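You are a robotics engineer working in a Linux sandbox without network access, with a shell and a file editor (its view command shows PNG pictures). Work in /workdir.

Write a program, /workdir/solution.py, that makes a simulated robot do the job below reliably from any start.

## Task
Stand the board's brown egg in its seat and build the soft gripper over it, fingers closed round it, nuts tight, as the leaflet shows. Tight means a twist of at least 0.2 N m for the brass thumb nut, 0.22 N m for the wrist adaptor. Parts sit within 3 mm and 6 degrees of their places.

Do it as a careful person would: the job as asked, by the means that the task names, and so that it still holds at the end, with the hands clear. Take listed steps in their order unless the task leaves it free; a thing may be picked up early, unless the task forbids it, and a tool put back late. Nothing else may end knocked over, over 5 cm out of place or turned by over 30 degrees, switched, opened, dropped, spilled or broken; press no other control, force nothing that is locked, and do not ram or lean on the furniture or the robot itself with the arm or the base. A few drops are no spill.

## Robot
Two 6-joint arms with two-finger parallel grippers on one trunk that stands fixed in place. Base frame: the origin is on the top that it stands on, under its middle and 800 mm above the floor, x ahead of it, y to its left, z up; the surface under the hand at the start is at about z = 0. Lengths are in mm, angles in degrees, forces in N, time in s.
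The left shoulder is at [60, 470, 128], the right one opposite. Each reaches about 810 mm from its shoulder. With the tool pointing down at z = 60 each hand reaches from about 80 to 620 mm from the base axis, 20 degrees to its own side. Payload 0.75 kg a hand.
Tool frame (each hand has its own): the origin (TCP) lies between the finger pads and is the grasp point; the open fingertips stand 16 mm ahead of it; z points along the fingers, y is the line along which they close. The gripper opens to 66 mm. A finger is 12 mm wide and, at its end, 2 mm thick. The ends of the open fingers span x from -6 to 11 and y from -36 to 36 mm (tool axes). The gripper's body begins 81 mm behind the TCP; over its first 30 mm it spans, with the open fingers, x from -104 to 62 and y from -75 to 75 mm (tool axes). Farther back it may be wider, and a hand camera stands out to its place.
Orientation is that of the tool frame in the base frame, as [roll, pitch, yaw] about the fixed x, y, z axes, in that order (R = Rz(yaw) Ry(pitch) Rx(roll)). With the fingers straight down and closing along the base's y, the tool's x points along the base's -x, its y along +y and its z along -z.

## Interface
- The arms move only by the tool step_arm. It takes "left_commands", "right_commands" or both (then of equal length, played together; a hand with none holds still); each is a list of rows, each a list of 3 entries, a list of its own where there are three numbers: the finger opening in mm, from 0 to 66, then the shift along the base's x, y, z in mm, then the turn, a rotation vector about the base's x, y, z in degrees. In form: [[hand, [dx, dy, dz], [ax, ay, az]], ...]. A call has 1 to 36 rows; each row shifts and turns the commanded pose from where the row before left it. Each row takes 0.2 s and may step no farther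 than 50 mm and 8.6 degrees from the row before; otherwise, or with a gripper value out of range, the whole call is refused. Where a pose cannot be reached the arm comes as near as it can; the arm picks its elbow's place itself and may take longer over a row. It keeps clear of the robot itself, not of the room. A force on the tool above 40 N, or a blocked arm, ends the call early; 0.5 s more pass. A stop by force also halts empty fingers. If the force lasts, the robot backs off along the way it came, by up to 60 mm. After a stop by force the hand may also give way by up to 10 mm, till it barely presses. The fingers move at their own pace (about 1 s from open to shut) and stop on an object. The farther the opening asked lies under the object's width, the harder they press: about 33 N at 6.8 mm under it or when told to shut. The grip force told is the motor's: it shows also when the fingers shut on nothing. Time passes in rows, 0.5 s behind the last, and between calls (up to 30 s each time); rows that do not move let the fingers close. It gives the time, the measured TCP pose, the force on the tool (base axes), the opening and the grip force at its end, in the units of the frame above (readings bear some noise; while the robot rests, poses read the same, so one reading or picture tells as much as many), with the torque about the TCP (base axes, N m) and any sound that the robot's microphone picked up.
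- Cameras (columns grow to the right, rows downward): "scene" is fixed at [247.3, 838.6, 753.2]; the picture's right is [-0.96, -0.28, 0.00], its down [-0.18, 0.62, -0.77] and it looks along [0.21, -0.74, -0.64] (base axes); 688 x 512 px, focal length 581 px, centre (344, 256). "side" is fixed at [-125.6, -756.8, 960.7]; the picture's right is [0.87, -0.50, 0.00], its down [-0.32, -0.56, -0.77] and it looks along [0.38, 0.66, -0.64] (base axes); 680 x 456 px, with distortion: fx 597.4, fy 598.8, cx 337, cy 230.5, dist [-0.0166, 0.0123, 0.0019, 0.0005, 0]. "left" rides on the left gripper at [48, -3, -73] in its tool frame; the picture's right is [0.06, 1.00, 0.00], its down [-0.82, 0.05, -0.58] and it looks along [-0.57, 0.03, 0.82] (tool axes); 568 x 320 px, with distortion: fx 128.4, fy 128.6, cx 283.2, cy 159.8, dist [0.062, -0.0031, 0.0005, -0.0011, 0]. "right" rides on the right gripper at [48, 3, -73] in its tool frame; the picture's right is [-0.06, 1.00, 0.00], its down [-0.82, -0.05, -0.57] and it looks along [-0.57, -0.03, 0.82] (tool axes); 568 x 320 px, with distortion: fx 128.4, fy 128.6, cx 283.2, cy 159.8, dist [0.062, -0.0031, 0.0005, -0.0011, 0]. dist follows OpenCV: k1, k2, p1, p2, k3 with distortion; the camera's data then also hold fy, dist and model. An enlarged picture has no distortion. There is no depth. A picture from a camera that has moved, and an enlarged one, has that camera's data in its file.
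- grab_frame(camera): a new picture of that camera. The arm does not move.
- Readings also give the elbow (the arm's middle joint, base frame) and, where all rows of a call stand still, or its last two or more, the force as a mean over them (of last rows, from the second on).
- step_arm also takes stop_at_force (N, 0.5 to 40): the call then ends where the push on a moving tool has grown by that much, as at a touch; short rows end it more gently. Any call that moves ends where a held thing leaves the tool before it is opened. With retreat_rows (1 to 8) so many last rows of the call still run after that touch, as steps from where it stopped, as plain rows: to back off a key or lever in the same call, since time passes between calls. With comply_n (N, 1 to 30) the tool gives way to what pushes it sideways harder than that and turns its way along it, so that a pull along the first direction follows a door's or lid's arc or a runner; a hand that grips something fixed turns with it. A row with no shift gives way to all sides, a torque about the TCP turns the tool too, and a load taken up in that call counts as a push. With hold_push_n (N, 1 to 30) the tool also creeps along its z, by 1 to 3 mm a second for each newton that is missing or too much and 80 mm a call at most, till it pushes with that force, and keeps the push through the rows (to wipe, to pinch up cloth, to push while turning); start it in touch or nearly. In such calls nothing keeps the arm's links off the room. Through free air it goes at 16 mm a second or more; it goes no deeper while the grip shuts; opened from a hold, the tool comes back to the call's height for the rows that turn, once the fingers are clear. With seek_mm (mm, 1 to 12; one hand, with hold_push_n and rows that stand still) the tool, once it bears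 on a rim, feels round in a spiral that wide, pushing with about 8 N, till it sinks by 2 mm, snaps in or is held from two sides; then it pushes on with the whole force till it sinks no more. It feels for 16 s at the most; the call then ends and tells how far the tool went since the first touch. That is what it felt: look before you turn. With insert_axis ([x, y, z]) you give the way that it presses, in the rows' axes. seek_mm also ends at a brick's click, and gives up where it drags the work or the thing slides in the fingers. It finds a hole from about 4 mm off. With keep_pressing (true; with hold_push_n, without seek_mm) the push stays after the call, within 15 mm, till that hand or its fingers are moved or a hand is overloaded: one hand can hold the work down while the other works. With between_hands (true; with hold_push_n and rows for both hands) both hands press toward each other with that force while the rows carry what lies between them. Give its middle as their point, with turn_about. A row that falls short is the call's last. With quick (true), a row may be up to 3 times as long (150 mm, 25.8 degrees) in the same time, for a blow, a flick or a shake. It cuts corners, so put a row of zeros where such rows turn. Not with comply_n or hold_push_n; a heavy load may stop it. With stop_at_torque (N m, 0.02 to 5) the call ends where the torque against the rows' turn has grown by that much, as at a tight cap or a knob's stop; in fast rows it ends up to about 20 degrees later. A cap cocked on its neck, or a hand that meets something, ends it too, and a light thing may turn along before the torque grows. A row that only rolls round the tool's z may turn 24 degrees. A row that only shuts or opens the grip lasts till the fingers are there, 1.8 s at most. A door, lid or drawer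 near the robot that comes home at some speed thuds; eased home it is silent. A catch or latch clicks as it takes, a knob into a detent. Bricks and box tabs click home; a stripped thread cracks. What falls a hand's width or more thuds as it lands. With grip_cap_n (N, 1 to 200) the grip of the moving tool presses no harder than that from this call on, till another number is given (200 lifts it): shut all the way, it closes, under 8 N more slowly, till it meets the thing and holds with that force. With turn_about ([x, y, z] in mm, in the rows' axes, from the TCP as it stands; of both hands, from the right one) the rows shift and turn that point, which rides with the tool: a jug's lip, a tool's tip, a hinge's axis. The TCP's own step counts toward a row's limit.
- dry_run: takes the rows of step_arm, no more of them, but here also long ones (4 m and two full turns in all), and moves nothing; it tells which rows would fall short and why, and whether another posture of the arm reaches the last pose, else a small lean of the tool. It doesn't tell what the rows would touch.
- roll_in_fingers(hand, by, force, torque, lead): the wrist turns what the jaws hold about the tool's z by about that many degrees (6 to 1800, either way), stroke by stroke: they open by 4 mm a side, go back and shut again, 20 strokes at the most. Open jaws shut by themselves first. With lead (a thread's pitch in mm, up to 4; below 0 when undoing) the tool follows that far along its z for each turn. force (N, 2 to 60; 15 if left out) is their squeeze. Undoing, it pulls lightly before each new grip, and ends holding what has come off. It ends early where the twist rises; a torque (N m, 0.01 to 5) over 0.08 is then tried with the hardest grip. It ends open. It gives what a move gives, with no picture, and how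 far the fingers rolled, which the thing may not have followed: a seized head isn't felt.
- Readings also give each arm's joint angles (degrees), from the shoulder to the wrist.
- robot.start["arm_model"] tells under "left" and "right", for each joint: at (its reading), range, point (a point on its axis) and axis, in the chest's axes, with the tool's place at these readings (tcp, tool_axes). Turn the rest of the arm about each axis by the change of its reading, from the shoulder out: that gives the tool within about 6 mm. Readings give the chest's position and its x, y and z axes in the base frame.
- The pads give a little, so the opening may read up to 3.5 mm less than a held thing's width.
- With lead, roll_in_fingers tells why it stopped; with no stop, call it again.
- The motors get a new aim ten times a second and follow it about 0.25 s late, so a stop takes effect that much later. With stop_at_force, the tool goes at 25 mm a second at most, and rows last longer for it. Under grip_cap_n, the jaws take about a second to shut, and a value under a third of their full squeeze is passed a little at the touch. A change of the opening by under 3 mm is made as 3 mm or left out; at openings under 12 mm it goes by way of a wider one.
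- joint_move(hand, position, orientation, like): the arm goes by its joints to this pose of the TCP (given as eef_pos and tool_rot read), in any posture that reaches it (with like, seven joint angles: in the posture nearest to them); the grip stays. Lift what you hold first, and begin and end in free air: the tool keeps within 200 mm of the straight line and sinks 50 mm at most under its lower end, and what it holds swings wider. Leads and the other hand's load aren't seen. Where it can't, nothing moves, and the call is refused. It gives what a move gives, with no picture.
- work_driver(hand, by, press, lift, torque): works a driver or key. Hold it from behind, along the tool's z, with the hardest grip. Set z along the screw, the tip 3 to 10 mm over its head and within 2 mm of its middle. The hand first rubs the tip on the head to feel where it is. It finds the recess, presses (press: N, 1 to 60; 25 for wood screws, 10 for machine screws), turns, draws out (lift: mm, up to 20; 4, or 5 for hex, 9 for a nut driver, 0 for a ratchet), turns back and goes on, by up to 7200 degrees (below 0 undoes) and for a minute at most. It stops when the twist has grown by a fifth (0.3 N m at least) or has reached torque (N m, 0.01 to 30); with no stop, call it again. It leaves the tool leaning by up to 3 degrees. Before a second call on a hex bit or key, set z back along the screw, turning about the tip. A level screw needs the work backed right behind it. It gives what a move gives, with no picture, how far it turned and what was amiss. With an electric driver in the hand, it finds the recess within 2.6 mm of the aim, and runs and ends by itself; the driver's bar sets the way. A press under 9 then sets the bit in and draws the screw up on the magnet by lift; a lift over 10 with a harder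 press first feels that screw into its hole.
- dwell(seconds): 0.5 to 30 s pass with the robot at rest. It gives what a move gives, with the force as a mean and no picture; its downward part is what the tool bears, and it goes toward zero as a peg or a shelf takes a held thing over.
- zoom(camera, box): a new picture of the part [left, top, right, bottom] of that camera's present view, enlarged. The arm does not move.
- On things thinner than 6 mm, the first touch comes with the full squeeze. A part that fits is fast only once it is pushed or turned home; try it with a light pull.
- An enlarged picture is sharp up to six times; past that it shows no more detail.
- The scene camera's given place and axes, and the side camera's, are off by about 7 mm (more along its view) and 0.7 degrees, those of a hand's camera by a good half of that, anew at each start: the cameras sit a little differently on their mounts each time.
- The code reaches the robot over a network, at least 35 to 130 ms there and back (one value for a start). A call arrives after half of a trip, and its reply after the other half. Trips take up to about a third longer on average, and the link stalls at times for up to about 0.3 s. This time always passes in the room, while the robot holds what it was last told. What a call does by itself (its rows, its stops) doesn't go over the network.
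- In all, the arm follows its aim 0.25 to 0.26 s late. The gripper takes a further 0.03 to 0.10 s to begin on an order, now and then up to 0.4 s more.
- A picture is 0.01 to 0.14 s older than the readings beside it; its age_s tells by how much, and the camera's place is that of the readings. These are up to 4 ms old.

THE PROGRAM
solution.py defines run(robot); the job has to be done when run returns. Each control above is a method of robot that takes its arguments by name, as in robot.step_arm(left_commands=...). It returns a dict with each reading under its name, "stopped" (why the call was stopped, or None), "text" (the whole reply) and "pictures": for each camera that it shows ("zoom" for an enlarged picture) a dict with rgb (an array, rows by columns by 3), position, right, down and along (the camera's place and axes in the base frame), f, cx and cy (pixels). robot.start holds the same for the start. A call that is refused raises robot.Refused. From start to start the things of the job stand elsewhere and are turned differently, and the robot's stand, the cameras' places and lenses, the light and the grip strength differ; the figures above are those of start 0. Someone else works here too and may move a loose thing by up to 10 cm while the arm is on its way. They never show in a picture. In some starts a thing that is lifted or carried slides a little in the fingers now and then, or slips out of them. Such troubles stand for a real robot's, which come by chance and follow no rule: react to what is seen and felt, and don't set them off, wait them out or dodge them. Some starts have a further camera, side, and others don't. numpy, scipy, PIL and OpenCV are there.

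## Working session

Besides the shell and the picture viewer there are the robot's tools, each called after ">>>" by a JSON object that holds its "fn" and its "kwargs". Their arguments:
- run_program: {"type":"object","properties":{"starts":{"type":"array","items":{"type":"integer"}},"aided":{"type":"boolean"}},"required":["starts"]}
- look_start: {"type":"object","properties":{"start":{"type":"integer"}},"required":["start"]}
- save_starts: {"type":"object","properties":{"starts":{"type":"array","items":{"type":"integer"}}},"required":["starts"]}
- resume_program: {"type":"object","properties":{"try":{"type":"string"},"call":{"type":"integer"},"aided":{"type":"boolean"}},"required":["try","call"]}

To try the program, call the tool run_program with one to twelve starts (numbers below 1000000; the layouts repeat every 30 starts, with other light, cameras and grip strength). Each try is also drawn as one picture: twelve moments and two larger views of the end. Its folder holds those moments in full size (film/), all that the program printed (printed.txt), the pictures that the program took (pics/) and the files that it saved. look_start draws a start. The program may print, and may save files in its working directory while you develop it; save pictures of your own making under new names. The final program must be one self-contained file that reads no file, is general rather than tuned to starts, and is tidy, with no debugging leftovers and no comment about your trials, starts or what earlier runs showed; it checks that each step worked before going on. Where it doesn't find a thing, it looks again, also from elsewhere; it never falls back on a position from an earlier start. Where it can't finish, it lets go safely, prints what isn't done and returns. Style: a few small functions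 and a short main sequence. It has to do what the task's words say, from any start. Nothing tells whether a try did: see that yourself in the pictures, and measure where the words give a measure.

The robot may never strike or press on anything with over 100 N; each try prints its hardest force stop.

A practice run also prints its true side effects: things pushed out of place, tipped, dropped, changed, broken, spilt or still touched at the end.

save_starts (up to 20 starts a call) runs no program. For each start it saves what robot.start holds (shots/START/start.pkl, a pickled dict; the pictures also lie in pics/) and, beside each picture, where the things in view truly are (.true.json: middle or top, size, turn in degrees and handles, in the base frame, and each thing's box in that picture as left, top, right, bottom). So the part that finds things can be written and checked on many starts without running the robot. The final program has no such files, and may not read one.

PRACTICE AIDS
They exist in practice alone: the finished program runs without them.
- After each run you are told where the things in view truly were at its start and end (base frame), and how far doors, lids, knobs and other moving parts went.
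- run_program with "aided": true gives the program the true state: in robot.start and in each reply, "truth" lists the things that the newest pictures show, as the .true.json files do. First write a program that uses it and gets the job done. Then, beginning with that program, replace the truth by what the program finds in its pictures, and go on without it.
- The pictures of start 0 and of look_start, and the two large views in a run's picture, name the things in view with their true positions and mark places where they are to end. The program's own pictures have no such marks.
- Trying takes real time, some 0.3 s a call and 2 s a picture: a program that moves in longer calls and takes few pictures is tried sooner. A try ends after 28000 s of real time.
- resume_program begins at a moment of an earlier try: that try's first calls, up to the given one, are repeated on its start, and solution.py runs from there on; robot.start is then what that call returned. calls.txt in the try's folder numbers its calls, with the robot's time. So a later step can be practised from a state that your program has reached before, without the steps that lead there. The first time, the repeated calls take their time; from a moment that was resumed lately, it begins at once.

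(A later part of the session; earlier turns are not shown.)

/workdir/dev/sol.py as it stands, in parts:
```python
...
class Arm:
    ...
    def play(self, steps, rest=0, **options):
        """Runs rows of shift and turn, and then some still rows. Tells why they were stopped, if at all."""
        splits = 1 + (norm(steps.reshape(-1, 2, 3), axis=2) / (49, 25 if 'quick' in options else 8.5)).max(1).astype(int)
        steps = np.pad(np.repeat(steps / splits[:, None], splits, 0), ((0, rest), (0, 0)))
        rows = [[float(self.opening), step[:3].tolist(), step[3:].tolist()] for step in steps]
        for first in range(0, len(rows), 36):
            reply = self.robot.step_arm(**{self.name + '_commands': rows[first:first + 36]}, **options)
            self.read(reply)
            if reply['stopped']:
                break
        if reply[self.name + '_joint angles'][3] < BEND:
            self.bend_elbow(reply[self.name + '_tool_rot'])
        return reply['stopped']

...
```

```bash
cd /workdir; for s in 211 212 215 220 222 234 236 239; do echo == $s; awk '/FIT coupling/{f=1} f' runs/056_start$s/log.txt | grep -E 'MEASURE|stand_up|EGG|pinch.*w (3|4)|TRUTH end' | cut -c1-330 | sed 's/doubt.*took/took/; s/step_arm //' | awk '/EGG/{printf "%s°%s%s%s ", $6, $7,$8,$9; next} {print}' | cut -c1-420; done
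```

```text
== 211
MEASURE True sure True est 12.9 dir 15 true 13 took 21
    pinch 2129-2131 [-0.  -1.3 -1.4 -0.1  0.4 -0.2] w 40.3 q [  39.8   40.    99.4  106.    79.2 -131.2]
11°[302.0,-12.0,82.0] 7°[302.0,-11.0,83.0] 6°[302.0,-11.0,84.0] 2°[300.0,-12.0,84.0] 1°[300.0,-11.0,82.0] 0°[301.0,-12.0,82.0] stand_up egg calls 2110-2148 t 2508 cpu 1.3 
MEASURE False sure True est 0.8 dir -11 true 0 took 28
    TRUTH end seat [-3, -1, 48] y-84 t0; egg [-3, -1, 82] y22 t0; palm [-12, 8, 202] y38 t0; finger [10, 32, 145] y68 t0; ring [12, 35, 202] y-105 t0; finger [19, -31, 145] y-52 t0; finger [-40, -7, 145] y-172 t0; manifold [0, 7, 213] y158 t0; nut [66, 9, 189] y78 t0; nut [-29, -67, 189] y21 t0; nut [-47, 53, 189] y-75 t0; adapt
    TRUTH end seat [-3, -1, 48] y-84 t0; egg [-3, -1, 82] y22 t0; palm [-12, 8, 202] y38 t0; finger [10, 32, 145] y68 t0; ring [12, 35, 202] y-105 t0; finger [19, -31, 145] y-52 t0; finger [-40, -7, 145] y-172 t0; manifold [0, 7, 213] y158 t0; nut [66, 9, 189] y78 t0; nut [-29, -67, 189] y21 t0; nut [-47, 53, 189] y-75 t0; adapt
== 212
MEASURE True sure True est 12.5 dir -152 true 12 took 12
    pinch 2075-2077 [ 0.2  0.3 -1.2 -0.5 -0.  -0.1] w 39.5 q [ 77.   33.9  97.8 -85.4  73.1 138.2]
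10°[374.0,-57.0,83.0] 8°[375.0,-58.0,83.0] 3°[376.0,-57.0,84.0] 1°[377.0,-57.0,84.0] 3°[375.0,-57.0,83.0] stand_up egg calls 2053-2097 t 2279 cpu 1.2 
MEASURE True sure True est 4.3 dir 166 true 3 took 13
    pinch 2130-2132 [ 0.8 -0.8  0.3 -1.4 -0.6  0.1] w 38.8 q [  40.    60.6   50.8   82.    87.3 -119.4]
1°[375.0,-57.0,84.0] 2°[376.0,-56.0,84.0] 3°[376.0,-56.0,84.0] 1°[375.0,-57.0,83.0] stand_up egg calls 2109-2147 t 2324 cpu 1.1 
MEASURE False sure True est 1.0 dir 145 true 1 took 26
    TRUTH end seat [1, 4, 49] y-150 t0; egg [1, 4, 83] y-146 t1; palm [-4, 16, 203] y24 t0; finger [23, 34, 146] y54 t0; ring [-38, 9, 203] y-36 t0; finger [16, -29, 146] y-67 t0; ring [17, -32, 203] y-91 t0; finger [-35, 8, 146] y174 t0; ring [26, 37, 203] y0 t0; manifold [7, 12, 214] y143 t0; nut [-27, 68, 190] y23 t0; nut [-4
    TRUTH end seat [1, 4, 49] y-150 t0; egg [1, 4, 83] y-146 t1; palm [-4, 16, 203] y24 t0; finger [23, 34, 146] y54 t0; ring [-38, 9, 203] y-36 t0; finger [16, -29, 146] y-67 t0; ring [17, -32, 203] y-91 t0; finger [-35, 8, 146] y174 t0; ring [26, 37, 203] y0 t0; manifold [7, 12, 214] y143 t0; nut [-27, 68, 190] y23 t0; nut [-4
== 215
MEASURE True sure True est 10.7 dir -131 true 12 took 16
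    pinch 2159-2161 [-0.1 -0.8 -0.3 -0.2 -0.6  0.1] w 41.0 q [  33.5   46.2   75.4   85.5   83.2 -120.8]
9°[369.0,-5.0,87.0] 6°[369.0,-5.0,86.0] 1°[370.0,-4.0,84.0] 5°[370.0,-2.0,83.0] stand_up egg calls 2137-2178 t 2527 cpu 1.2 
MEASURE True sure True est 4.6 dir -160 true 5 took 20
4°[370.0,-3.0,83.0]     pinch 2215-2221 [ 0.8  0.8 -1.2 -0.2 -0.1 -1.3] w 40.9 q [  32.6   50.8   73.7   92.1   89.6 -126.6]
2°[370.0,-3.0,84.0] 1°[370.0,-3.0,84.0] 2°[371.0,-3.0,83.0] stand_up egg calls 2194-2234 t 2585 cpu 1.4 
MEASURE False sure True est 2.5 dir -23 true 2 took 31
    TRUTH end seat [-3, -2, 49] y-18 t0; egg [-3, -2, 83] y61 t2; palm [10, -2, 203] y-91 t0; finger [17, 30, 146] y59 t0; ring [-42, -1, 203] y126 t0; finger [14, -34, 146] y-62 t0; ring [16, -38, 203] y63 t0; finger [-39, -1, 146] y178 t0; ring [19, 32, 203] y-39 t0; manifold [-13, -2, 214] y-93 t0; nut [-40, -61, 190] y-29 t0
    TRUTH end seat [-3, -2, 49] y-18 t0; egg [-3, -2, 83] y61 t2; palm [10, -2, 203] y-91 t0; finger [17, 30, 146] y59 t0; ring [-42, -1, 203] y126 t0; finger [14, -34, 146] y-62 t0; ring [16, -38, 203] y63 t0; finger [-39, -1, 146] y178 t0; manifold [-13, -2, 214] y-93 t0; nut [-40, -61, 190] y-29 t0; nut [67, -3, 190] y-27 t0;
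== 220
MEASURE True sure True est 4.6 dir 116 true 12 took 10
11°[305.0,89.0,83.0]     pinch 1804-1806 [-1.1 -1.6 -0.6  0.5  0.  -0.9] w 40.3 q [  29.6   38.6  104.4   86.7   93.7 -150.2]
9°[305.0,89.0,83.0] 6°[305.0,90.0,85.0] 4°[305.0,90.0,85.0] 2°[304.0,90.0,84.0] stand_up egg calls 1783-1823 t 2081 cpu 1.1 
MEASURE False sure True est 1.0 dir -37 true 2 took 19
    TRUTH end seat [3, -1, 49] y-154 t0; egg [3, -1, 83] y-76 t2; palm [16, -1, 203] y-94 t0; finger [23, 30, 146] y57 t0; ring [25, 33, 203] y33 t0; finger [18, -33, 146] y-63 t0; ring [-38, 3, 203] y122 t0; finger [-35, 2, 146] y176 t0; ring [20, -37, 203] y-100 t0; manifold [7, -9, 214] y25 t0; nut [-36, -59, 190] y-146 t0; n
    TRUTH end seat [3, -1, 49] y-154 t0; egg [3, -1, 83] y-76 t2; palm [16, -1, 203] y-94 t0; finger [23, 30, 146] y57 t0; ring [25, 33, 203] y33 t0; finger [18, -33, 146] y-63 t0; ring [-38, 3, 203] y122 t0; finger [-35, 2, 146] y176 t0; ring [20, -37, 203] y-100 t0; manifold [7, -9, 214] y25 t0; nut [-36, -59, 190] y-146 t0; n
== 222
MEASURE True sure True est 11.0 dir 137 true 12 took 16
11°[346.0,25.0,82.0]     pinch 2368-2370 [ 0.1 -1.6  0.6 -0.4  0.1 -0.4] w 40.6 q [  33.6   50.6   77.1   86.6   95.4 -139.2]
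9°[346.0,26.0,83.0] 6°[346.0,25.0,83.0] 3°[346.0,26.0,83.0] 2°[346.0,26.0,83.0] stand_up egg calls 2349-2384 t 2659 cpu 1.0 
MEASURE False sure True est 1.4 dir 119 true 2 took 21
    TRUTH end seat [1, -3, 48] y27 t0; egg [1, -3, 82] y-44 t2; palm [-8, -13, 202] y139 t0; finger [26, 25, 145] y49 t0; ring [28, 27, 202] y-125 t0; finger [12, -38, 145] y-71 t0; ring [-38, 5, 202] y-34 t180; finger [-35, 4, 145] y169 t0; ring [13, -41, 202] y10 t0; manifold [4, -13, 213] y17 t0; nut [-22, 63, 189] y52 t0; nu
    TRUTH end seat [1, -3, 48] y27 t0; egg [1, -3, 82] y-44 t2; palm [-8, -13, 202] y139 t0; finger [26, 25, 145] y49 t0; ring [28, 27, 202] y-125 t0; finger [12, -38, 145] y-71 t0; ring [-38, 5, 202] y-34 t180; finger [-35, 4, 145] y169 t0; ring [13, -41, 202] y10 t0; manifold [4, -13, 213] y17 t0; nut [-22, 63, 189] y52 t0; nu
== 234
MEASURE True sure True est 12.8 dir 168 true 12 took 13
    pinch 2046-2051 [ 0.3  1.  -0.   0.9 -0.2  1.2] w 39.8 q [ 77.3  39.7  98.  -98.2  80.2 140.8]
10°[366.0,33.0,88.0] 7°[365.0,33.0,85.0] 4°[367.0,35.0,85.0] 2°[367.0,36.0,84.0] 1°[368.0,35.0,84.0] 2°[368.0,34.0,85.0] stand_up egg calls 2028-2067 t 2366 cpu 2.8 
MEASURE False sure True est 0.9 dir -16 true 2 took 20
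    TRUTH end seat [1, -1, 49] y-47 t0; egg [1, -1, 83] y38 t2; palm [-6, -13, 203] y148 t0; finger [21, 29, 146] y58 t0; ring [-40, 0, 203] y127 t0; finger [18, -34, 146] y-63 t0; ring [23, 32, 203] y-26 t0; finger [-36, 0, 146] y177 t0; ring [19, -37, 203] y93 t0; manifold [6, 7, 214] y147 t0; nut [-37, -60, 190] y89 t0; nut [
    TRUTH end seat [1, -1, 49] y-47 t0; egg [1, -1, 83] y38 t2; palm [-6, -13, 203] y148 t0; finger [21, 29, 146] y58 t0; ring [-40, 0, 203] y127 t0; finger [18, -34, 146] y-63 t0; ring [23, 32, 203] y-26 t0; finger [-36, 0, 146] y177 t0; ring [19, -37, 203] y93 t0; manifold [6, 7, 214] y147 t0; nut [-37, -60, 190] y89 t0; nut [
== 236
MEASURE True sure True est 6.7 dir 160 true 6 took 20
    pinch 1957-1959 [-0.2 -0.6 -0.9 -0.1 -0.6  0.2] w 40.3 q [  37.4   52.6   71.9  100.3   73.2 -134.6]
3°[407.0,-52.0,84.0] 1°[407.0,-52.0,85.0] 2°[407.0,-52.0,83.0] stand_up egg calls 1935-1971 t 2418 cpu 0.9 
MEASURE False sure True est 2.4 dir -68 true 2 took 27
    TRUTH end seat [7, 2, 49] y-123 t0; egg [7, 1, 83] y-123 t2; palm [3, -10, 203] y160 t0; finger [31, -26, 146] y-50 t0; ring [-32, -4, 203] y122 t0; finger [20, 36, 146] y69 t0; ring [33, -29, 203] y-179 t0; finger [-28, -4, 146] y-170 t0; ring [22, 39, 203] y2 t0; manifold [11, 11, 214] y159 t0; nut [-38, 55, 190] y109 t0; 
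    TRUTH end seat [7, 2, 49] y-123 t0; egg [7, 1, 83] y-123 t2; palm [3, -10, 203] y160 t0; finger [31, -26, 146] y-50 t0; ring [-32, -4, 203] y122 t0; finger [20, 36, 146] y69 t0; ring [33, -29, 203] y-179 t0; finger [-28, -4, 146] y-170 t0; ring [22, 39, 203] y2 t0; manifold [11, 11, 214] y159 t0; nut [-38, 55, 190] y109 t0; 
== 239
13°[308.0,46.0,83.0] MEASURE True sure True est 12.0 dir -117 true 13 took 10
    pinch 1801-1805 [ 0.2 -1.   0.1  0.6 -0.8  0.4] w 39.7 q [  35.2   31.3   99.6   79.4   75.5 -131.6]
9°[306.0,41.0,87.0] 6°[309.0,43.0,85.0] 2°[308.0,44.0,84.0] 1°[308.0,44.0,83.0] 3°[310.0,45.0,83.0] stand_up egg calls 1790-1822 t 2102 cpu 6.1 
MEASURE False sure True est 2.3 dir 1 true 3 took 29
    TRUTH end seat [-3, 0, 49] y-66 t0; egg [-2, 0, 83] y-157 t3; palm [-10, 11, 203] y30 t0; finger [15, 32, 146] y60 t0; ring [17, 35, 203] y37 t0; finger [15, -31, 146] y-60 t0; ring [-44, 0, 203] y-69 t0; finger [-40, 0, 146] y180 t0; ring [16, -34, 203] y66 t0; manifold [-14, 1, 214] y-90 t0; nut [-38, -60, 190] y162 t0; nu
    TRUTH end seat [-3, 0, 49] y-66 t0; egg [-2, 0, 83] y-157 t3; palm [-10, 11, 203] y30 t0; finger [15, 32, 146] y60 t0; ring [17, 35, 203] y37 t0; finger [15, -31, 146] y-60 t0; ring [-44, 0, 203] y-69 t0; finger [-40, 0, 146] y180 t0; ring [16, -34, 203] y66 t0; manifold [-14, 1, 214] y-90 t0; nut [-38, -60, 190] y162 t0; nu
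```

```bash
cd /workdir; awk '/FIT coupling/{f=1} f' runs/056_start220/log.txt | awk '/CHECKPOINT/{f=1} f' | grep -v 'TRUTH' | grep -E 'egg|MEASURE|EGG' | head -24 | cut -c1-200; for s in 211 212 215 222 234 236 239; do echo == $s;  awk '/FIT coupling/{f=1} f' runs/056_start$s/log.txt | awk '/CHECKPOINT/{f=1} f' | grep -E 'see.*egg|MEASURE' | sed '/MEASURE/q' | cut -c1-200; done
```

```text
   see 1774 side egg True score 0.82 seen 14 sur 1 step [-0.5 -1.3 -0.  -4.1  1.9  0. ] doubt [2.2 2.2 0.6 5.  5.  0.1]
   see 1777 left egg True score 0.84 seen 51 sur 4 step [ 1.4 -2.4 -0.2 -5.2 -3.8 -0.4] doubt [2.  2.  0.6 4.  4.4 0.3]
   see 1780 left egg True score 0.88 seen 58 sur 2 step [ 0.3 -2.6  0.  -5.5 -0.5  0. ] doubt [1.  1.9 0.4 4.  1.8 0.1]
   see 1783 left egg True score 0.82 seen 47 sur 2 step [ 0.3 -1.8 -0.3 -3.5 -0.7  0. ] doubt [0.7 1.9 0.4 3.8 1.3 0.1]
    endwise egg 4 2.8
MEASURE True sure True est 4.6 dir 116 true 12 doubt [0.6 1.9 0.3 3.8 1.1 0.1] took 10
   see 1787 left egg True score 0.87 seen 22 sur 1 step [ 0.1 -1.3  0.  -2.8 -0.4  0. ] doubt [0.6 1.9 0.3 3.8 1.1 0.1]
   see 1797 left egg True score 0.86 seen 56 sur 5 step [ 0.4 -1.5 -0.5 -3.2 -1.   0. ] doubt [0.6 1.6 0.3 3.3 1.1 0.2]
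   see 1802 left egg True score 0.88 seen 54 sur 2 step [ 0.1 -0.9 -0.4 -1.6 -0.3  0. ] doubt [0.5 1.2 0.3 2.4 0.9 0.2]
   EGG 1806 t 2067 step_arm tilt 11 [305.0, 89.0, 83.0] -75.0
pick egg calls 1783-1806 t 2067 cpu 0.9 back 130 width 40.3 off [-0.3 -0.3 -2.3 -0.9 -0.4  0.2]
   EGG 1809 t 2070 step_arm tilt 9 [305.0, 89.0, 83.0] -75.0
   EGG 1810 t 2070 step_arm tilt 6 [305.0, 90.0, 85.0] -75.0
   EGG 1811 t 2071 step_arm tilt 4 [305.0, 90.0, 85.0] -75.0
   EGG 1812 t 2072 step_arm tilt 2 [304.0, 90.0, 84.0] -76.0
stand_up egg calls 1783-1823 t 2081 cpu 1.1 
   see 1824 scene egg True score 0.89 seen 42 sur 0 step [0.2 0.6 0.  1.8 0.2 0. ] doubt [2.2 2.2 0.7 5.  5.  0.1]
   see 1825 side egg True score 0.89 seen 8 sur 0 step [-0.   0.1 -0.   0.1 -0.   0. ] doubt [1.4 2.  0.6 4.4 2.7 0.1]
   see 1840 left egg True score 0.82 seen 44 sur 1 step [-0.3  0.8 -0.2  1.9  0.7  0. ] doubt [1.2 1.9 0.5 4.3 2.5 0.1]
   see 1842 left egg True score 0.82 seen 44 sur 0 step [-0.1  1.  -0.1  2.2  0.3  0. ] doubt [0.8 1.8 0.2 3.9 1.5 0.1]
   see 1844 left egg True score 0.82 seen 44 sur 0 step [-0.1  1.1 -0.   2.4  0.3  0. ] doubt [0.6 1.7 0.2 3.8 1.2 0.1]
    endwise egg 5 12.2
MEASURE False sure True est 1.0 dir -37 true 2 doubt [0.6 1.7 0.2 3.7 1.1 0. ] took 19
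== 211
   see 2099 scene egg True score 0.88 seen 37 sur 5 step [-2.8 -0.3 -0.5 -2.   8.2  0. ] doubt [2.2 2.2 0.6 5.  5.  0.1]
   see 2100 side egg True score 0.88 seen 27 sur 1 step [-0.  -1.3  0.2 -2.8  0.1 -0.3] doubt [1.7 1.8 0.6 3.6 3.6 0.4]
   see 2103 left egg True score 0.85 seen 23 sur 2 step [-1.2 -1.2  0.3 -2.4  2.8 -0.2] doubt [1.3 1.7 0.3 3.5 2.9 0.3]
   see 2107 left egg True score 0.83 seen 65 sur 5 step [-0.1 -0.5  0.4 -1.2  0.7 -0.1] doubt [0.7 1.3 0.3 2.5 1.3 0.4]
   see 2110 left egg True score 0.83 seen 48 sur 2 step [-0.1 -0.2  0.2 -0.1  0.  -0. ] doubt [0.6 0.8 0.2 1.6 1.2 0.3]
MEASURE True sure True est 12.9 dir 15 true 13 doubt [0.6 0.7 0.2 1.4 1.2 0.2] took 21
== 212
   see 2043 scene egg True score 0.86 seen 24 sur 1 step [-0.  -0.3 -0.3 -0.1  1.1 -0. ] doubt [2.2 2.2 0.6 5.  5.  0.1]
   see 2044 side egg True score 0.85 seen 30 sur 5 step [ 2.2  0.9 -0.7  2.2 -6.1  0.1] doubt [2.  1.6 0.6 3.6 4.3 0.1]
   see 2047 left egg True score 0.82 seen 78 sur 16 step [ 2.9  3.3  0.6  8.1 -6.9 -0.3] doubt [1.4 1.3 0.4 2.8 2.9 0.2]
   see 2050 left egg True score 0.82 seen 56 sur 3 step [ 0.8  0.1 -0.1  0.4 -2.   0.1] doubt [0.7 1.2 0.2 2.4 1.4 0.4]
   see 2053 left egg True score 0.83 seen 63 sur 3 step [ 0.3  1.1  0.1  2.4 -0.4 -0.4] doubt [0.6 1.2 0.2 2.3 1.1 0.4]
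MEASURE True sure True est 12.5 dir -152 true 12 doubt [0.5 1.1 0.1 2.3 0.9 0.4] took 12
== 215
   see 2127 scene egg True score 0.88 seen 61 sur 5 step [ 2.8  1.5 -0.2  4.8 -7.8  0. ] doubt [2.2 2.2 0.6 5.  5.  0.1]
   see 2128 side egg True score 0.86 seen 19 sur 0 step [ 0.1  0.1  0.2  0.6  0.2 -0.1] doubt [1.2 2.  0.5 4.2 2.4 0.7]
   see 2131 left egg True score 0.83 seen 65 sur 1 step [-0.1  1.2 -0.1  2.5 -0.  -0.3] doubt [1.  1.8 0.3 3.6 1.9 0.6]
   see 2134 left egg True score 0.82 seen 47 sur 0 step [-0.1 -0.1 -0.  -0.3  0.4 -0. ] doubt [0.6 1.4 0.2 3.  1.2 0.4]
   see 2137 left egg True score 0.81 seen 53 sur 0 step [ 0.2 -0.1  0.  -0.1 -0.5  0.1] doubt [0.5 1.3 0.2 2.8 1.  0.4]
MEASURE True sure True est 10.7 dir -131 true 12 doubt [0.5 1.3 0.1 2.7 0.9 0.4] took 16
== 222
   see 2343 right egg True score 0.85 seen 48 sur 4 step [ 1.4 -2.8 -0.1 -7.5 -4.5 -0. ] doubt [2.2 2.2 0.6 5.  5.  0.1]
   see 2346 right egg True score 0.87 seen 71 sur 1 step [-0.2 -0.6 -0.2 -2.1  1.2  0.3] doubt [1.7 1.6 0.4 3.5 3.6 0.7]
   see 2349 right egg True score 0.88 seen 50 sur 0 step [-0.1 -0.2  0.  -0.5  0.2  0.1] doubt [1.4 1.6 0.4 3.2 2.9 0.6]
MEASURE True sure True est 11.0 dir 137 true 12 doubt [1.4 1.5 0.3 3.1 2.8 0.6] took 16
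== 234
   see 2018 scene egg True score 0.86 seen 35 sur 5 step [  4.1   0.   -0.   -0.3 -10.7  -0. ] doubt [2.2 2.2 0.6 5.  5.  0.1]
   see 2019 side egg True score 0.81 seen 26 sur 0 step [-0.1  0.2 -0.1  0.8  0.  -0.1] doubt [1.  2.1 0.5 4.6 2.  0.8]
   see 2022 left egg True score 0.82 seen 53 sur 2 step [-0.8  1.1  0.2  2.9  1.4 -0.5] doubt [0.8 1.8 0.4 3.7 1.5 0.6]
   see 2025 left egg True score 0.83 seen 63 sur 0 step [ 0.1  0.5 -0.1  1.  -0.1 -0.2] doubt [0.8 1.  0.3 2.  1.3 0.3]
   see 2028 left egg True score 0.83 seen 53 sur 1 step [ 0.3 -0.  -0.1 -0.2 -0.8  0. ] doubt [0.6 0.9 0.2 1.9 1.  0.3]
MEASURE True sure True est 12.8 dir 168 true 12 doubt [0.5 0.9 0.2 1.8 0.9 0.3] took 13
== 236
   see 1924 scene egg True score 0.87 seen 34 sur 1 step [ 1.6 -1.4  0.2 -3.8 -3.7  0. ] doubt [2.2 2.2 0.6 5.  5.  0.1]
   see 1925 side egg True score 0.83 seen 31 sur 1 step [ 0.3 -0.2 -0.3 -1.4 -0.7  0.1] doubt [1.1 2.1 0.5 4.7 1.9 0.3]
   see 1928 right egg True score 0.86 seen 79 sur 2 step [-0.5  0.4 -0.1  1.1  0.5 -0. ] doubt [0.9 1.3 0.3 2.4 1.7 0.2]
   see 1931 right egg True score 0.85 seen 60 sur 1 step [-0.7  0.3  0.   0.7  1.2  0. ] doubt [0.7 0.8 0.2 1.5 1.3 0.1]
   see 1935 right egg True score 0.89 seen 23 sur 1 step [-0.  -0.2  0.1 -0.5 -0.   0. ] doubt [0.7 0.7 0.2 1.3 1.2 0.1]
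MEASURE True sure True est 6.7 dir 160 true 6 doubt [0.6 0.6 0.2 1.2 1.1 0.1] took 20
== 239
   see 1781 scene egg True score 0.89 seen 20 sur 5 step [ 1.   2.4 -0.3  7.8 -2.9  0. ] doubt [2.2 2.2 0.6 5.  5.  0.1]
   see 1782 side egg True score 0.85 seen 29 sur 1 step [ 1.6  0.4 -0.1  1.  -3.4  0.3] doubt [2.  1.9 0.6 3.9 4.2 0.4]
   see 1785 left egg True score 0.83 seen 47 sur 1 step [ 0.8  0.9  0.1  1.8 -1.9  0.2] doubt [1.7 1.3 0.4 2.7 3.8 0.5]
   see 1788 left egg True score 0.83 seen 56 sur 2 step [ 1.5  0.7  0.1  1.6 -3.   0.4] doubt [1.2 0.9 0.3 1.8 2.5 0.4]
   see 1790 left egg True score 0.84 seen 56 sur 1 step [ 0.6  0.6  0.   1.3 -1.2  0.1] doubt [0.7 0.8 0.2 1.6 1.4 0.2]
MEASURE True sure True est 12.0 dir -117 true 13 doubt [0.6 0.8 0.1 1.6 1.1 0.2] took 10
```

```bash
cd /workdir; awk '/FIT finger 1/{f=1} f' runs/056_start214/log.txt | sed '/FIT finger 2/q' | grep -v '^   see.*\(stand\|board\|palm\|jaws\).* True' | cut -c1-200 | grep -v 'see.*finger True' | head -150
```

```text
FIT finger 1
easiest calls 991-991 t 1271 cpu 1.7 finger [ 100. -144.  130.] tilt 0 right theta 40 tilt 40 rest None
easiest calls 991-991 t 1271 cpu 0.6 finger [ 100. -144.  130.] tilt 0 right theta 40 tilt 40 rest None
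   see 994 right stand False score 0.47 seen 27 sur 2 / score 0.63 seen 25 sur 1 step [ 0.8  1.7 -0.1  0.   0.1  0.7] doubt [0.3 0.4 0.3 0.1 0.1 0.1]
    pinch 1002-1003 [-0.4 -1.6 -2.9 -0.   0.3  0.5] w 4.2 q [ 46.6  14.5  87.9 -29.5  58.7  61.4]
pick finger calls 991-1003 t 1288 cpu 1.2 back 50 width 4.2 off [-2.   0.  -2.1  0.3 -0.3  0.4]
draw_out calls 1003-1014 t 1296 cpu 0.5 
    watch 1017 None True [38.5  2.9  4.3  0.5  0.  -0.1] F [-1.4 -1.9  1.5] stand [ 4.1  5.3  0.4 -0.2  0.3  3.2]
    watch 1020 None True [41.5  0.9 -1.8  0.1  0.3 -0.1] F [ -7.3 -10.9  -4.2] stand [ 4.1  5.3  0.4 -0.1  0.3  3.2]
bring calls 1014-1022 t 1306 cpu 1.1 
    watch 1023 None True [31.6  0.4 -4.9 -0.2  1.8  0.2] F [ 7.8 10.4  2.9] stand [ 4.1  5.3  0.4 -0.1  0.3  3.2]
    watch 1024 scene True [32.5  0.3 -5.8 -0.2  1.4  0.6] F [ 7.8 10.4  2.9] stand [ 4.1  5.4  0.4 -0.1  0.2  3.2]
    watch 1025 side False [32.5  0.3 -5.8 -0.2  1.4  0.6] F [ 7.8 10.4  2.9] stand [ 4.1  5.4  0.4 -0.1  0.2  3.2]
    watch 1031 None True [29.4  0.   0.3  0.1  0.4 -0.5] F [6.8 9.6 2.3] stand [ 4.1  5.4  0.4 -0.1  0.2  3.2]
    watch 1032 scene True [29.5  0.1  0.2  0.2  0.3 -0.1] F [6.8 9.6 2.3] stand [ 4.2  5.4  0.4 -0.1  0.2  3.2]
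    watch 1033 side False [29.5  0.1  0.2  0.2  0.3 -0.1] F [6.8 9.6 2.3] stand [ 4.2  5.4  0.4 -0.1  0.2  3.2]
    align 1022-1033 [ 0.5  0.1  0.2  0.2  0.3 -0.1] doubt [0.4 0.2 0.3 0.3 0.4 0.4]
    enter False 0.6,0.5,0.5|0  0.7,0.5,0.7|-3  0.6,0.8,-5.5|2  -0.9,0.2,-1.0|3  -1.3,-0.2,-1.2|-4  -1.1,-0.2,-1.2|-5  -1.2,-0.2,-1.0|-4  -1.2,-0.1,-0.9|-3  -1.4,-0.2,-0.7|1  -1.8,0.0,-0.7|-2  -1.9,0.1
    watch 1060 scene True [21.3 -2.9 -0.5 -0.4 -0.4 -0.5] F [10.8 17.1  3. ] stand [ 3.9  5.   0.4 -0.1  0.2  3.2]
    watch 1061 side False [21.3 -2.9 -0.5 -0.4 -0.4 -0.5] F [10.8 17.1  3. ] stand [ 3.9  5.   0.4 -0.1  0.2  3.2]
    watch 1062 None True [20.3 -3.  -0.4 -0.1 -0.1 -0.8] F [10.8 17.1  3. ] stand [ 3.9  5.   0.4 -0.1  0.2  3.2]
   EGG 1063 t 1336 step_arm tilt 12 [363.0, 4.0, 83.0] 19.0
   EGG 1064 t 1337 step_arm tilt 13 [363.0, 4.0, 83.0] 19.0
    watch 1065 scene True [ 19.8  -2.7   0.8  -0.3 -12.1   0.6] F [10.7 15.9  0.7] stand [ 3.5  4.8  0.4 -0.1  0.2  3.5]
    watch 1066 side False [ 19.8  -2.7   0.8  -0.3 -12.1   0.6] F [10.7 15.9  0.7] stand [ 3.5  4.8  0.4 -0.1  0.2  3.5]
    watch 1067 None True [ 19.5  -2.8   1.6  -0.5 -12.6   0.7] F [10.7 15.9  0.7] stand [ 3.5  4.8  0.4 -0.1  0.2  3.5]
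   EGG 1068 t 1340 step_arm tilt 12 [363.0, 3.0, 84.0] 19.0
   EGG 1069 t 1340 step_arm tilt 13 [363.0, 3.0, 83.0] 18.0
   see 1070 scene finger False score 0.35 seen 155 sur 5 / score 0.60 seen 166 sur 20 step [ 3.2 -2.4 -0.4 -5.  -3.3  2.9] doubt [0.6 0.3 0.5 0.5 0.9 0.6]
    watch 1070 scene False [12.4 -1.9  1.1  0.3 -2.7  0.1] F [-2.1 -2.6 -5.7] stand [ 3.5  4.2  0.4 -0.1  0.1  3.1]
    watch 1071 side False [12.4 -1.9  1.1  0.3 -2.7  0.1] F [-2.1 -2.6 -5.7] stand [ 3.5  4.2  0.4 -0.1  0.1  3.1]
    watch 1072 None True [12.4 -2.4  1.2 -0.1 -2.9  1. ] F [-2.1 -2.6 -5.7] stand [ 3.5  4.2  0.4 -0.1  0.1  3.1]
   EGG 1074 t 1344 step_arm tilt 12 [362.0, 2.0, 84.0] 18.0
   see 1075 scene finger False score 0.36 seen 157 sur 6 / score 0.56 seen 162 sur 33 step [ 3.5 -2.5 -1.  -4.7 -2.3  5.5] doubt [0.7 0.3 0.5 0.4 0.9 0.5]
    watch 1075 scene False [10.1 -2.2  2.2  0.4 -1.3  0.1] F [-0.4 -1.5 -3.1] stand [ 3.1  4.3  0.4  0.  -0.2  3. ]
    watch 1076 side False [10.1 -2.2  2.2  0.4 -1.3  0.1] F [-0.4 -1.5 -3.1] stand [ 3.1  4.3  0.4  0.  -0.2  3. ]
    watch 1077 None True [11.4 -2.4  1.4 -0.1 -2.7  1.2] F [-0.4 -1.5 -3.1] stand [ 3.1  3.9  0.6  0.  -0.3  2.9]
   EGG 1078 t 1347 step_arm tilt 13 [363.0, 1.0, 83.0] 18.0
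    watch 1082 None True [ 36.2   2.6  -1.8  -1.9 -13.1  -0.4] F [-2.5 -3.8 -0.8] stand [ 3.4  3.1  0.8  0.2 -0.2  2.2]
    watch 1083 scene True [ 40.3   2.8  -0.3  -0.8 -15.8   1.4] F [-2.5 -3.8 -0.8] stand [ 3.7  2.5  0.7  0.  -0.   2.5]
    watch 1084 side False [ 40.3   2.8  -0.3  -0.8 -15.8   1.4] F [-2.5 -3.8 -0.8] stand [ 3.7  2.5  0.7  0.  -0.   2.5]
    watch 1095 None True [ 30.7  -2.5   4.   -2.8 -13.9  -2.6] F [ 9.  13.4  3.9] stand [ 3.7  2.8  0.7 -0.  -0.   2.5]
    watch 1096 scene True [ 28.2  -2.    6.1  -2.7 -15.2  -2. ] F [ 9.  13.4  3.9] stand [ 3.5  2.7  0.6 -0.   0.1  2.5]
    watch 1097 side False [ 28.2  -2.    6.1  -2.7 -15.2  -2. ] F [ 9.  13.4  3.9] stand [ 3.5  2.7  0.6 -0.   0.1  2.5]
    watch 1108 None True [ 33.   -0.6   0.1  -1.2 -14.   -0.9] F [-4.2 -6.6 -1.7] stand [ 3.5  2.9  0.6 -0.   0.1  2.5]
    watch 1109 scene True [ 33.3  -0.5  -0.   -1.  -14.5  -0.2] F [-4.2 -6.6 -1.7] stand [ 3.4  2.9  0.6 -0.1  0.1  2.5]
    watch 1110 side False [ 33.3  -0.5  -0.   -1.  -14.5  -0.2] F [-4.2 -6.6 -1.7] stand [ 3.4  2.9  0.6 -0.1  0.1  2.5]
    align 1081-1120 [  4.3  -1.3  -1.1  -1.1 -15.7   0.2] doubt [0.3 0.2 0.4 0.4 0.4 0.4]
    enter False 0.6,-1.2,3.0|-59  0.0,-1.3,11.6|-101  -0.3,-1.2,8.5|-91  -0.3,-1.3,8.5|-93  -0.2,-1.2,8.5|-103  -0.2,-1.2,8.5|-103  -0.2,-1.2,8.5|-103  -0.2,-1.2,8.5|-102  -0.1,-1.3,-9.5|-69  0.5,-1.3
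    watch 1147 scene True [ 22.   -0.7   3.1  -0.5 -11.5  -0.6] F [-3.2 -5.4 -0.7] stand [ 3.4  2.8  0.6 -0.1  0.1  2.5]
    watch 1148 side False [ 22.   -0.7   3.1  -0.5 -11.5  -0.6] F [-3.2 -5.4 -0.7] stand [ 3.4  2.8  0.6 -0.1  0.1  2.5]
    watch 1149 None True [ 23.7  -0.8   3.1  -0.  -13.   -1. ] F [-3.2 -5.4 -0.7] stand [ 3.3  2.8  0.6 -0.1  0.1  2.5]
    watch 1152 scene True [ 20.6   0.5  -0.5   1.1 -11.1  -0.8] F [-3.5 -3.7 -2.5] stand [ 3.3  2.9  0.6 -0.1  0.2  2.5]
    watch 1153 side False [ 20.6   0.5  -0.5   1.1 -11.1  -0.8] F [-3.5 -3.7 -2.5] stand [ 3.3  2.9  0.6 -0.1  0.2  2.5]
    watch 1154 None True [19.6 -0.3  0.   0.4 -9.7 -2.1] F [-3.5 -3.7 -2.5] stand [ 3.3  3.2  0.5 -0.1  0.2  2.4]
   see 1157 scene finger False score 0.32 seen 195 sur 1 / score 0.33 seen 196 sur 3 step [ 2.1  0.5 -0.2  1.6 -0.8  0.3] doubt [1.4 0.4 1.8 0.6 0.7 0.9]
    watch 1157 scene False [ 19.4   0.1  11.6   0.4 -10.7  -2.2] F [-1.3 -2.7  4.4] stand [ 3.3  3.1  0.5 -0.1  0.2  2.5]
    watch 1158 side False [ 19.4   0.1  11.6   0.4 -10.7  -2.2] F [-1.3 -2.7  4.4] stand [ 3.3  3.1  0.5 -0.1  0.2  2.5]
    watch 1159 None True [21.4 -0.1  0.   0.5 -8.6 -2.7] F [-1.3 -2.7  4.4] stand [ 2.5  0.9  0.4 -0.1  0.1  2.6]
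    holds 1161 False short 24.4 misfit 24.5 mm 9.8 deg
    watch 1162 None True [27.  -0.2  3.9 -0.1 -9.6 -2.3] F [-1.9 -2.6  0.4] stand [ 2.3  0.4  0.3 -0.1  0.2  2.6]
    watch 1163 scene True [ 25.6  -0.3   6.7   0.5 -11.4  -1. ] F [-1.9 -2.6  0.4] stand [ 3.4  3.1  0.4 -0.1  0.2  2.4]
    watch 1164 side False [ 25.6  -0.3   6.7   0.5 -11.4  -1. ] F [-1.9 -2.6  0.4] stand [ 3.4  3.1  0.4 -0.1  0.2  2.4]
    watch 1175 None True [ 30.9   0.   -8.2  -1.9 -15.6  -0.4] F [ 8.4 13.3  1.1] stand [ 3.3  3.   0.5 -0.1  0.2  2.3]
    watch 1176 scene True [ 29.8   0.3  -7.1  -1.5 -16.5   0.2] F [ 8.4 13.3  1.1] stand [ 3.3  3.1  0.4 -0.1  0.2  2.2]
    watch 1177 side False [ 29.8   0.3  -7.1  -1.5 -16.5   0.2] F [ 8.4 13.3  1.1] stand [ 3.3  3.1  0.4 -0.1  0.2  2.2]
   see 1188 right palm False score 0.22 seen 205 sur 4 / score 0.23 seen 209 sur 2 / score 0.69 seen 206 sur 33 step [ -4.7  -6.5 -13.3  -0.4   3.8   0.4] doubt [0.6 0.6 0.8 0.2 0.2 0.2]
   see 1188 right stand None score 0.42 seen 33 sur 11 / score 0.40 seen 33 sur 3 step [ 2.2 -0.6  0.9  0.1 -0.1  2.2] doubt [1.  1.  0.8 0.2 0.2 0.2]
    watch 1188 None False [ 37.   -0.3 -14.7  -1.7 -14.8  -0.3] F [ 3.4  5.8 -0.7] stand [ 3.3  3.1  0.4 -0.1  0.2  2.2]
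    watch 1190 scene True [ 38.1  -1.6   1.   -2.  -17.    0.3] F [ 3.4  5.8 -0.7] stand [ 5.   3.8  0.5 -0.1  0.2  2.8]
    watch 1191 side False [ 38.1  -1.6   1.   -2.  -17.    0.3] F [ 3.4  5.8 -0.7] stand [ 5.   3.8  0.5 -0.1  0.2  2.8]
    align 1161-1201 [  5.6  -1.9  -2.3  -1.9 -17.7  -0.1] doubt [0.3 0.2 0.4 0.4 0.4 0.4]
    enter False 0.8,-1.1,1.0|-63  2.9,-1.3,0.6|-54  2.8,-1.2,0.5|-52  2.8,-1.2,0.4|-62  2.7,-1.1,0.5|-63  2.7,-1.1,0.5|-64  2.7,-1.0,0.5|-60  2.7,-1.0,0.6|-63  2.7,-1.0,0.6|-64  2.6,-0.9,0.6|-62  2.6,
    watch 1228 scene True [ 30.6   0.3   5.2  -1.1 -15.8  -1. ] F [1.  1.3 0.2] stand [ 4.9  3.6  0.5 -0.1  0.1  2.8]
    watch 1229 side False [ 30.6   0.3   5.2  -1.1 -15.8  -1. ] F [1.  1.3 0.2] stand [ 4.9  3.6  0.5 -0.1  0.1  2.8]
    watch 1230 None True [ 30.6  -0.4   5.6  -1.6 -15.3  -1.3] F [1.  1.3 0.2] stand [ 4.9  3.8  0.5 -0.1  0.1  2.8]
    watch 1233 scene True [ 30.7  -0.1   5.4  -1.4 -15.5  -1.1] F [ 0.8  0.9 -0.4] stand [ 4.9  3.8  0.5 -0.1  0.1  2.8]
    watch 1234 side False [ 30.7  -0.1   5.4  -1.4 -15.5  -1.1] F [ 0.8  0.9 -0.4] stand [ 4.9  3.8  0.5 -0.1  0.1  2.8]
    watch 1235 None True [ 30.6  -0.3   5.3  -1.7 -15.2  -1.3] F [ 0.8  0.9 -0.4] stand [ 4.9  3.8  0.5 -0.1  0.1  2.8]
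    watch 1240 None True [ 33.8   1.5   2.6  -1.6 -17.8  -0.8] F [3.2 5.8 0.9] stand [ 5.   4.1  0.5 -0.1  0.2  2.8]
    watch 1241 scene True [ 33.4   1.7   2.8  -1.3 -17.9  -0.8] F [3.2 5.8 0.9] stand [ 4.9  3.9  0.5 -0.1  0.1  2.8]
    watch 1242 side False [ 33.4   1.7   2.8  -1.3 -17.9  -0.8] F [3.2 5.8 0.9] stand [ 4.9  3.9  0.5 -0.1  0.1  2.8]
    watch 1253 None True [ 32.8  -1.4  -1.9  -1.5 -17.9  -0.9] F [10.6 13.5  5.3] stand [ 4.9  3.9  0.5 -0.1  0.1  2.8]
    watch 1254 scene True [ 32.8  -1.3  -1.9  -1.2 -18.4  -1. ] F [10.6 13.5  5.3] stand [ 4.9  4.   0.5 -0.1  0.1  2.8]
    watch 1255 side False [ 32.8  -1.3  -1.9  -1.2 -18.4  -1. ] F [10.6 13.5  5.3] stand [ 4.9  4.   0.5 -0.1  0.1  2.8]
    watch 1266 None True [ 36.1  -1.1   0.1  -2.2 -18.   -0.3] F [ 7.9 11.9  2.6] stand [ 4.9  4.   0.5 -0.1  0.1  2.8]
    watch 1267 scene True [ 36.2  -1.    0.1  -2.  -18.4  -0.4] F [ 7.9 11.9  2.6] stand [ 4.9  4.   0.5 -0.1  0.1  2.8]
    watch 1268 side False [ 36.2  -1.    0.1  -2.  -18.4  -0.4] F [ 7.9 11.9  2.6] stand [ 4.9  4.   0.5 -0.1  0.1  2.8]
    align 1239-1278 [  7.   -1.6   2.7  -1.9 -19.   -0.5] doubt [0.3 0.2 0.3 0.3 0.4 0.4]
    enter False 4.8,-1.4,5.8|-86  5.6,-1.5,-2.7|-93  4.0,-1.7,-12.1|-79  2.8,-1.5,-15.0|-62  1.5,-1.6,-8.0|-75  1.0,-1.3,-8.5|-66  1.0,-1.3,-8.3|-68  1.0,-1.3,-8.2|-72  1.1,-1.3,-8.0|-62  1.2,-1.2,-7.
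    watch 1305 scene True [ 30.8  -1.2  -9.5  -1.3 -13.9  -0.9] F [ 1.9  3.9 -2.7] stand [ 4.7  3.6  0.4 -0.   0.1  2.8]
    watch 1306 side False [ 30.8  -1.2  -9.5  -1.3 -13.9  -0.9] F [ 1.9  3.9 -2.7] stand [ 4.7  3.6  0.4 -0.   0.1  2.8]
    watch 1307 None True [ 30.   -1.6  -9.9  -1.5 -13.9  -1. ] F [ 1.9  3.9 -2.7] stand [ 4.6  3.6  0.4 -0.1  0.1  2.7]
    watch 1310 scene True [ 29.1  -0.9  -2.   -1.4 -14.9  -0.6] F [-4.  -4.3 -1.7] stand [ 4.5  3.3  0.4 -0.   0.1  2.8]
    watch 1311 side False [ 29.1  -0.9  -2.   -1.4 -14.9  -0.6] F [-4.  -4.3 -1.7] stand [ 4.5  3.3  0.4 -0.   0.1  2.8]
    watch 1312 None True [ 28.   -1.4   0.4  -1.6 -14.2  -0.9] F [-4.  -4.3 -1.7] stand [ 4.5  3.3  0.4 -0.   0.1  2.8]
   see 1316 right stand None score 0.54 seen 35 sur 7 / score 0.55 seen 34 sur 4 step [ 5.4  0.3  1.7  0.  -0.5 -0.3] doubt [2.6 2.6 1.1 0.6 0.6 2. ]
    watch 1316 None True [ 34.8  -1.  -13.1  -1.3 -13.1  -1.1] F [-1.4 -1.4 -0.7] stand [3.9 2.2 0.8 0.1 0.1 3. ]
   see 1317 scene finger False score 0.30 seen 153 sur 5 / score 0.38 seen 150 sur 13 step [ 0.1  1.2  1.2 -0.4 -4.   1.9] doubt [0.6 0.6 0.7 0.4 0.6 0.5]
    watch 1317 scene False [ 36.8   1.6 -10.8  -1.4 -14.3  -0.8] F [-1.4 -1.4 -0.7] stand [ 4.1  1.2  0.9 -0.6  0.2  2.5]
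    watch 1318 side False [ 36.8   1.6 -10.8  -1.4 -14.3  -0.8] F [-1.4 -1.4 -0.7] stand [ 4.1  1.2  0.9 -0.6  0.2  2.5]
   FLIP 1324 [55.6, 53.8, 0.0, 3.7, 2.9, 98.8, -3.3]
   UNFLIP [55.6, 53.8, 0.0, 7.4, 2.9, 98.4, -3.5]
   FLIP 1326 [55.6, 52.4, 0.0, 9.2, 2.9, 96.5, -3.4]
   UNFLIP [55.5, 53.9, 0.0, 11.8, 2.8, 98.1, -3.5]
   STOP 1328 stopped in row 1 (right hand): the arm was blocked (hand on something outside); the commanded pose is now the measured one
slide calls 1022-1328 SETBACK the right hand met something
PRINT 1328 Once more: the right hand met something.
    at persist > attempt > slide > align > align > settle > lead
    TRUTH setback seat [-14, -17, 47] y19 t0; egg [-13, -15, 81] y18 t13; palm [-21, -5, 202] y32 t0; finger [21, 44, 116] y71 t10; nut [55, -14, 188] y-157 t0; nut [-47, -79, 188] y-153 t0; nut [-52,
    regain True board [360.3  -8.4   0.3] stand [4.6 2.9 2.5] F [array([2.2, 0.7, 4.4]), array([-0.1,  1.1, 15. ])]
   FLIP 1337 [55.3, 55.1, 0.0, 9.9, 3.4, 100.2, -3.5]
   UNFLIP [55.4, 53.9, 0.0, 11.8, 3.4, 99.5, -3.5]
   FLIP 1339 [55.4, 54.7, 0.0, 10.2, 3.4, 100.4, -3.5]
   UNFLIP [55.4, 53.7, 0.0, 12.2, 3.4, 99.7, -3.5]
draw_out calls 1335-1341 t 1554 cpu 0.4 
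   FLIP 1344 [55.3, 55.2, 0.0, 10.6, 3.5, 101.9, -3.4]
   UNFLIP [55.4, 53.3, 0.0, 10.3, 3.4, 100.1, -3.2]
   STOP 1346 stopped in row 1 (right hand): the arm was blocked (hand on something outside); the commanded pose is now the measured one
bring calls 1341-1346 SETBACK the right hand met something
put_down calls 1341-1346 SETBACK the right hand met something
unload calls 1334-1346 SETBACK the right hand met something
recover calls 1328-1346 SETBACK the right hand met something
PRINT 1346 Once more: the right hand met something.
    at persist > recover > unload > put_down > bring > go > lead
    TRUTH setback seat [-14, -16, 48] y19 t0; egg [-13, -15, 81] y18 t13; palm [-21, -5, 202] y32 t0; finger [21, 40, 116] y71 t8; nut [55, -13, 188] y-157 t0; nut [-47, -78, 188] y-153 t0; nut [-52, 
    regain True board [357.4 -12.8   0.3] stand [3.9 2.4 2.5] F [array([2.2, 0.7, 4.4]), array([-1.6, -0.2, 11.1])]
   STOP 1354 stopped in row 1 (right hand): the arm was blocked (hand on something outside); the commanded pose is now the measured one
draw_out calls 1353-1354 SETBACK the right hand met something
unload calls 1352-1354 SETBACK the right hand met something
recover calls 1346-1354 SETBACK the right hand met something
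PRINT 1354 Once more: the right hand met something.
    at persist > recover > unload > draw_out > glide > lead
    TRUTH setback seat [-14, -17, 47] y19 t0; egg [-13, -15, 81] y18 t13; palm [-21, -6, 202] y32 t0; finger [20, 39, 116] y71 t8; nut [55, -14, 188] y-157 t0; nut [-47, -79, 188] y-153 t0; nut [-52, 
    regain True board [356.9 -13.8   0.4] stand [3.5 1.9 2.4] F [array([2.2, 0.7, 4.4]), array([-1.3, -0.4, 11.7])]
   FLIP 1361 [56.0, 54.1, 0.0, 11.1, 1.6, 101.7, -4.1]
   UNFLIP [56.0, 54.8, 0.0, 9.8, 1.6, 102.7, -4.0]
   SOUND 1363 heard thud
   FLIP 1363 [56.7, 54.6, 0.0, 9.9, 1.9, 102.1, -4.0]
   UNFLIP [56.9, 53.6, 0.0, 9.6, 1.5, 100.8, -4.9]
   FLIP 1365 [56.6, 54.5, 0.0, 10.1, 2.2, 101.9, -4.4]
   UNFLIP [56.2, 53.9, 0.0, 11.3, 1.6, 101.8, -5.4]
   STOP 1367 stopped in row 1 (right hand): the force on the tool passed its limit at 40 N (the readings are from after the stop); the commanded pose is now the measured one
release palm calls 1362-1367 SETBACK the right hand met something
unload calls 1360-1367 SETBACK the right hand met something
recover calls 1354-1367 SETBACK the right hand met something
PRINT 1367 Once more: the right hand met something.
    at persist > recover > unload > release > let_go > glide > lead
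    TRUTH setback seat [-16, -16, 48] y16 t0; egg [-15, -15, 81] y15 t13; palm [-22, -4, 202] y30 t0; nut [54, -16, 188] y-160 t0; nut [-52, -76, 188] y-156 t0; nut [-51, 45, 188] y-5 t0; stand [373, 
    regain True board [355.5 -16.2   0.4] stand [ 6.1 -1.7 -0.3] F [array([2.2, 0.7, 4.4]), array([ 2.3,  2.7, 13.8])]
```

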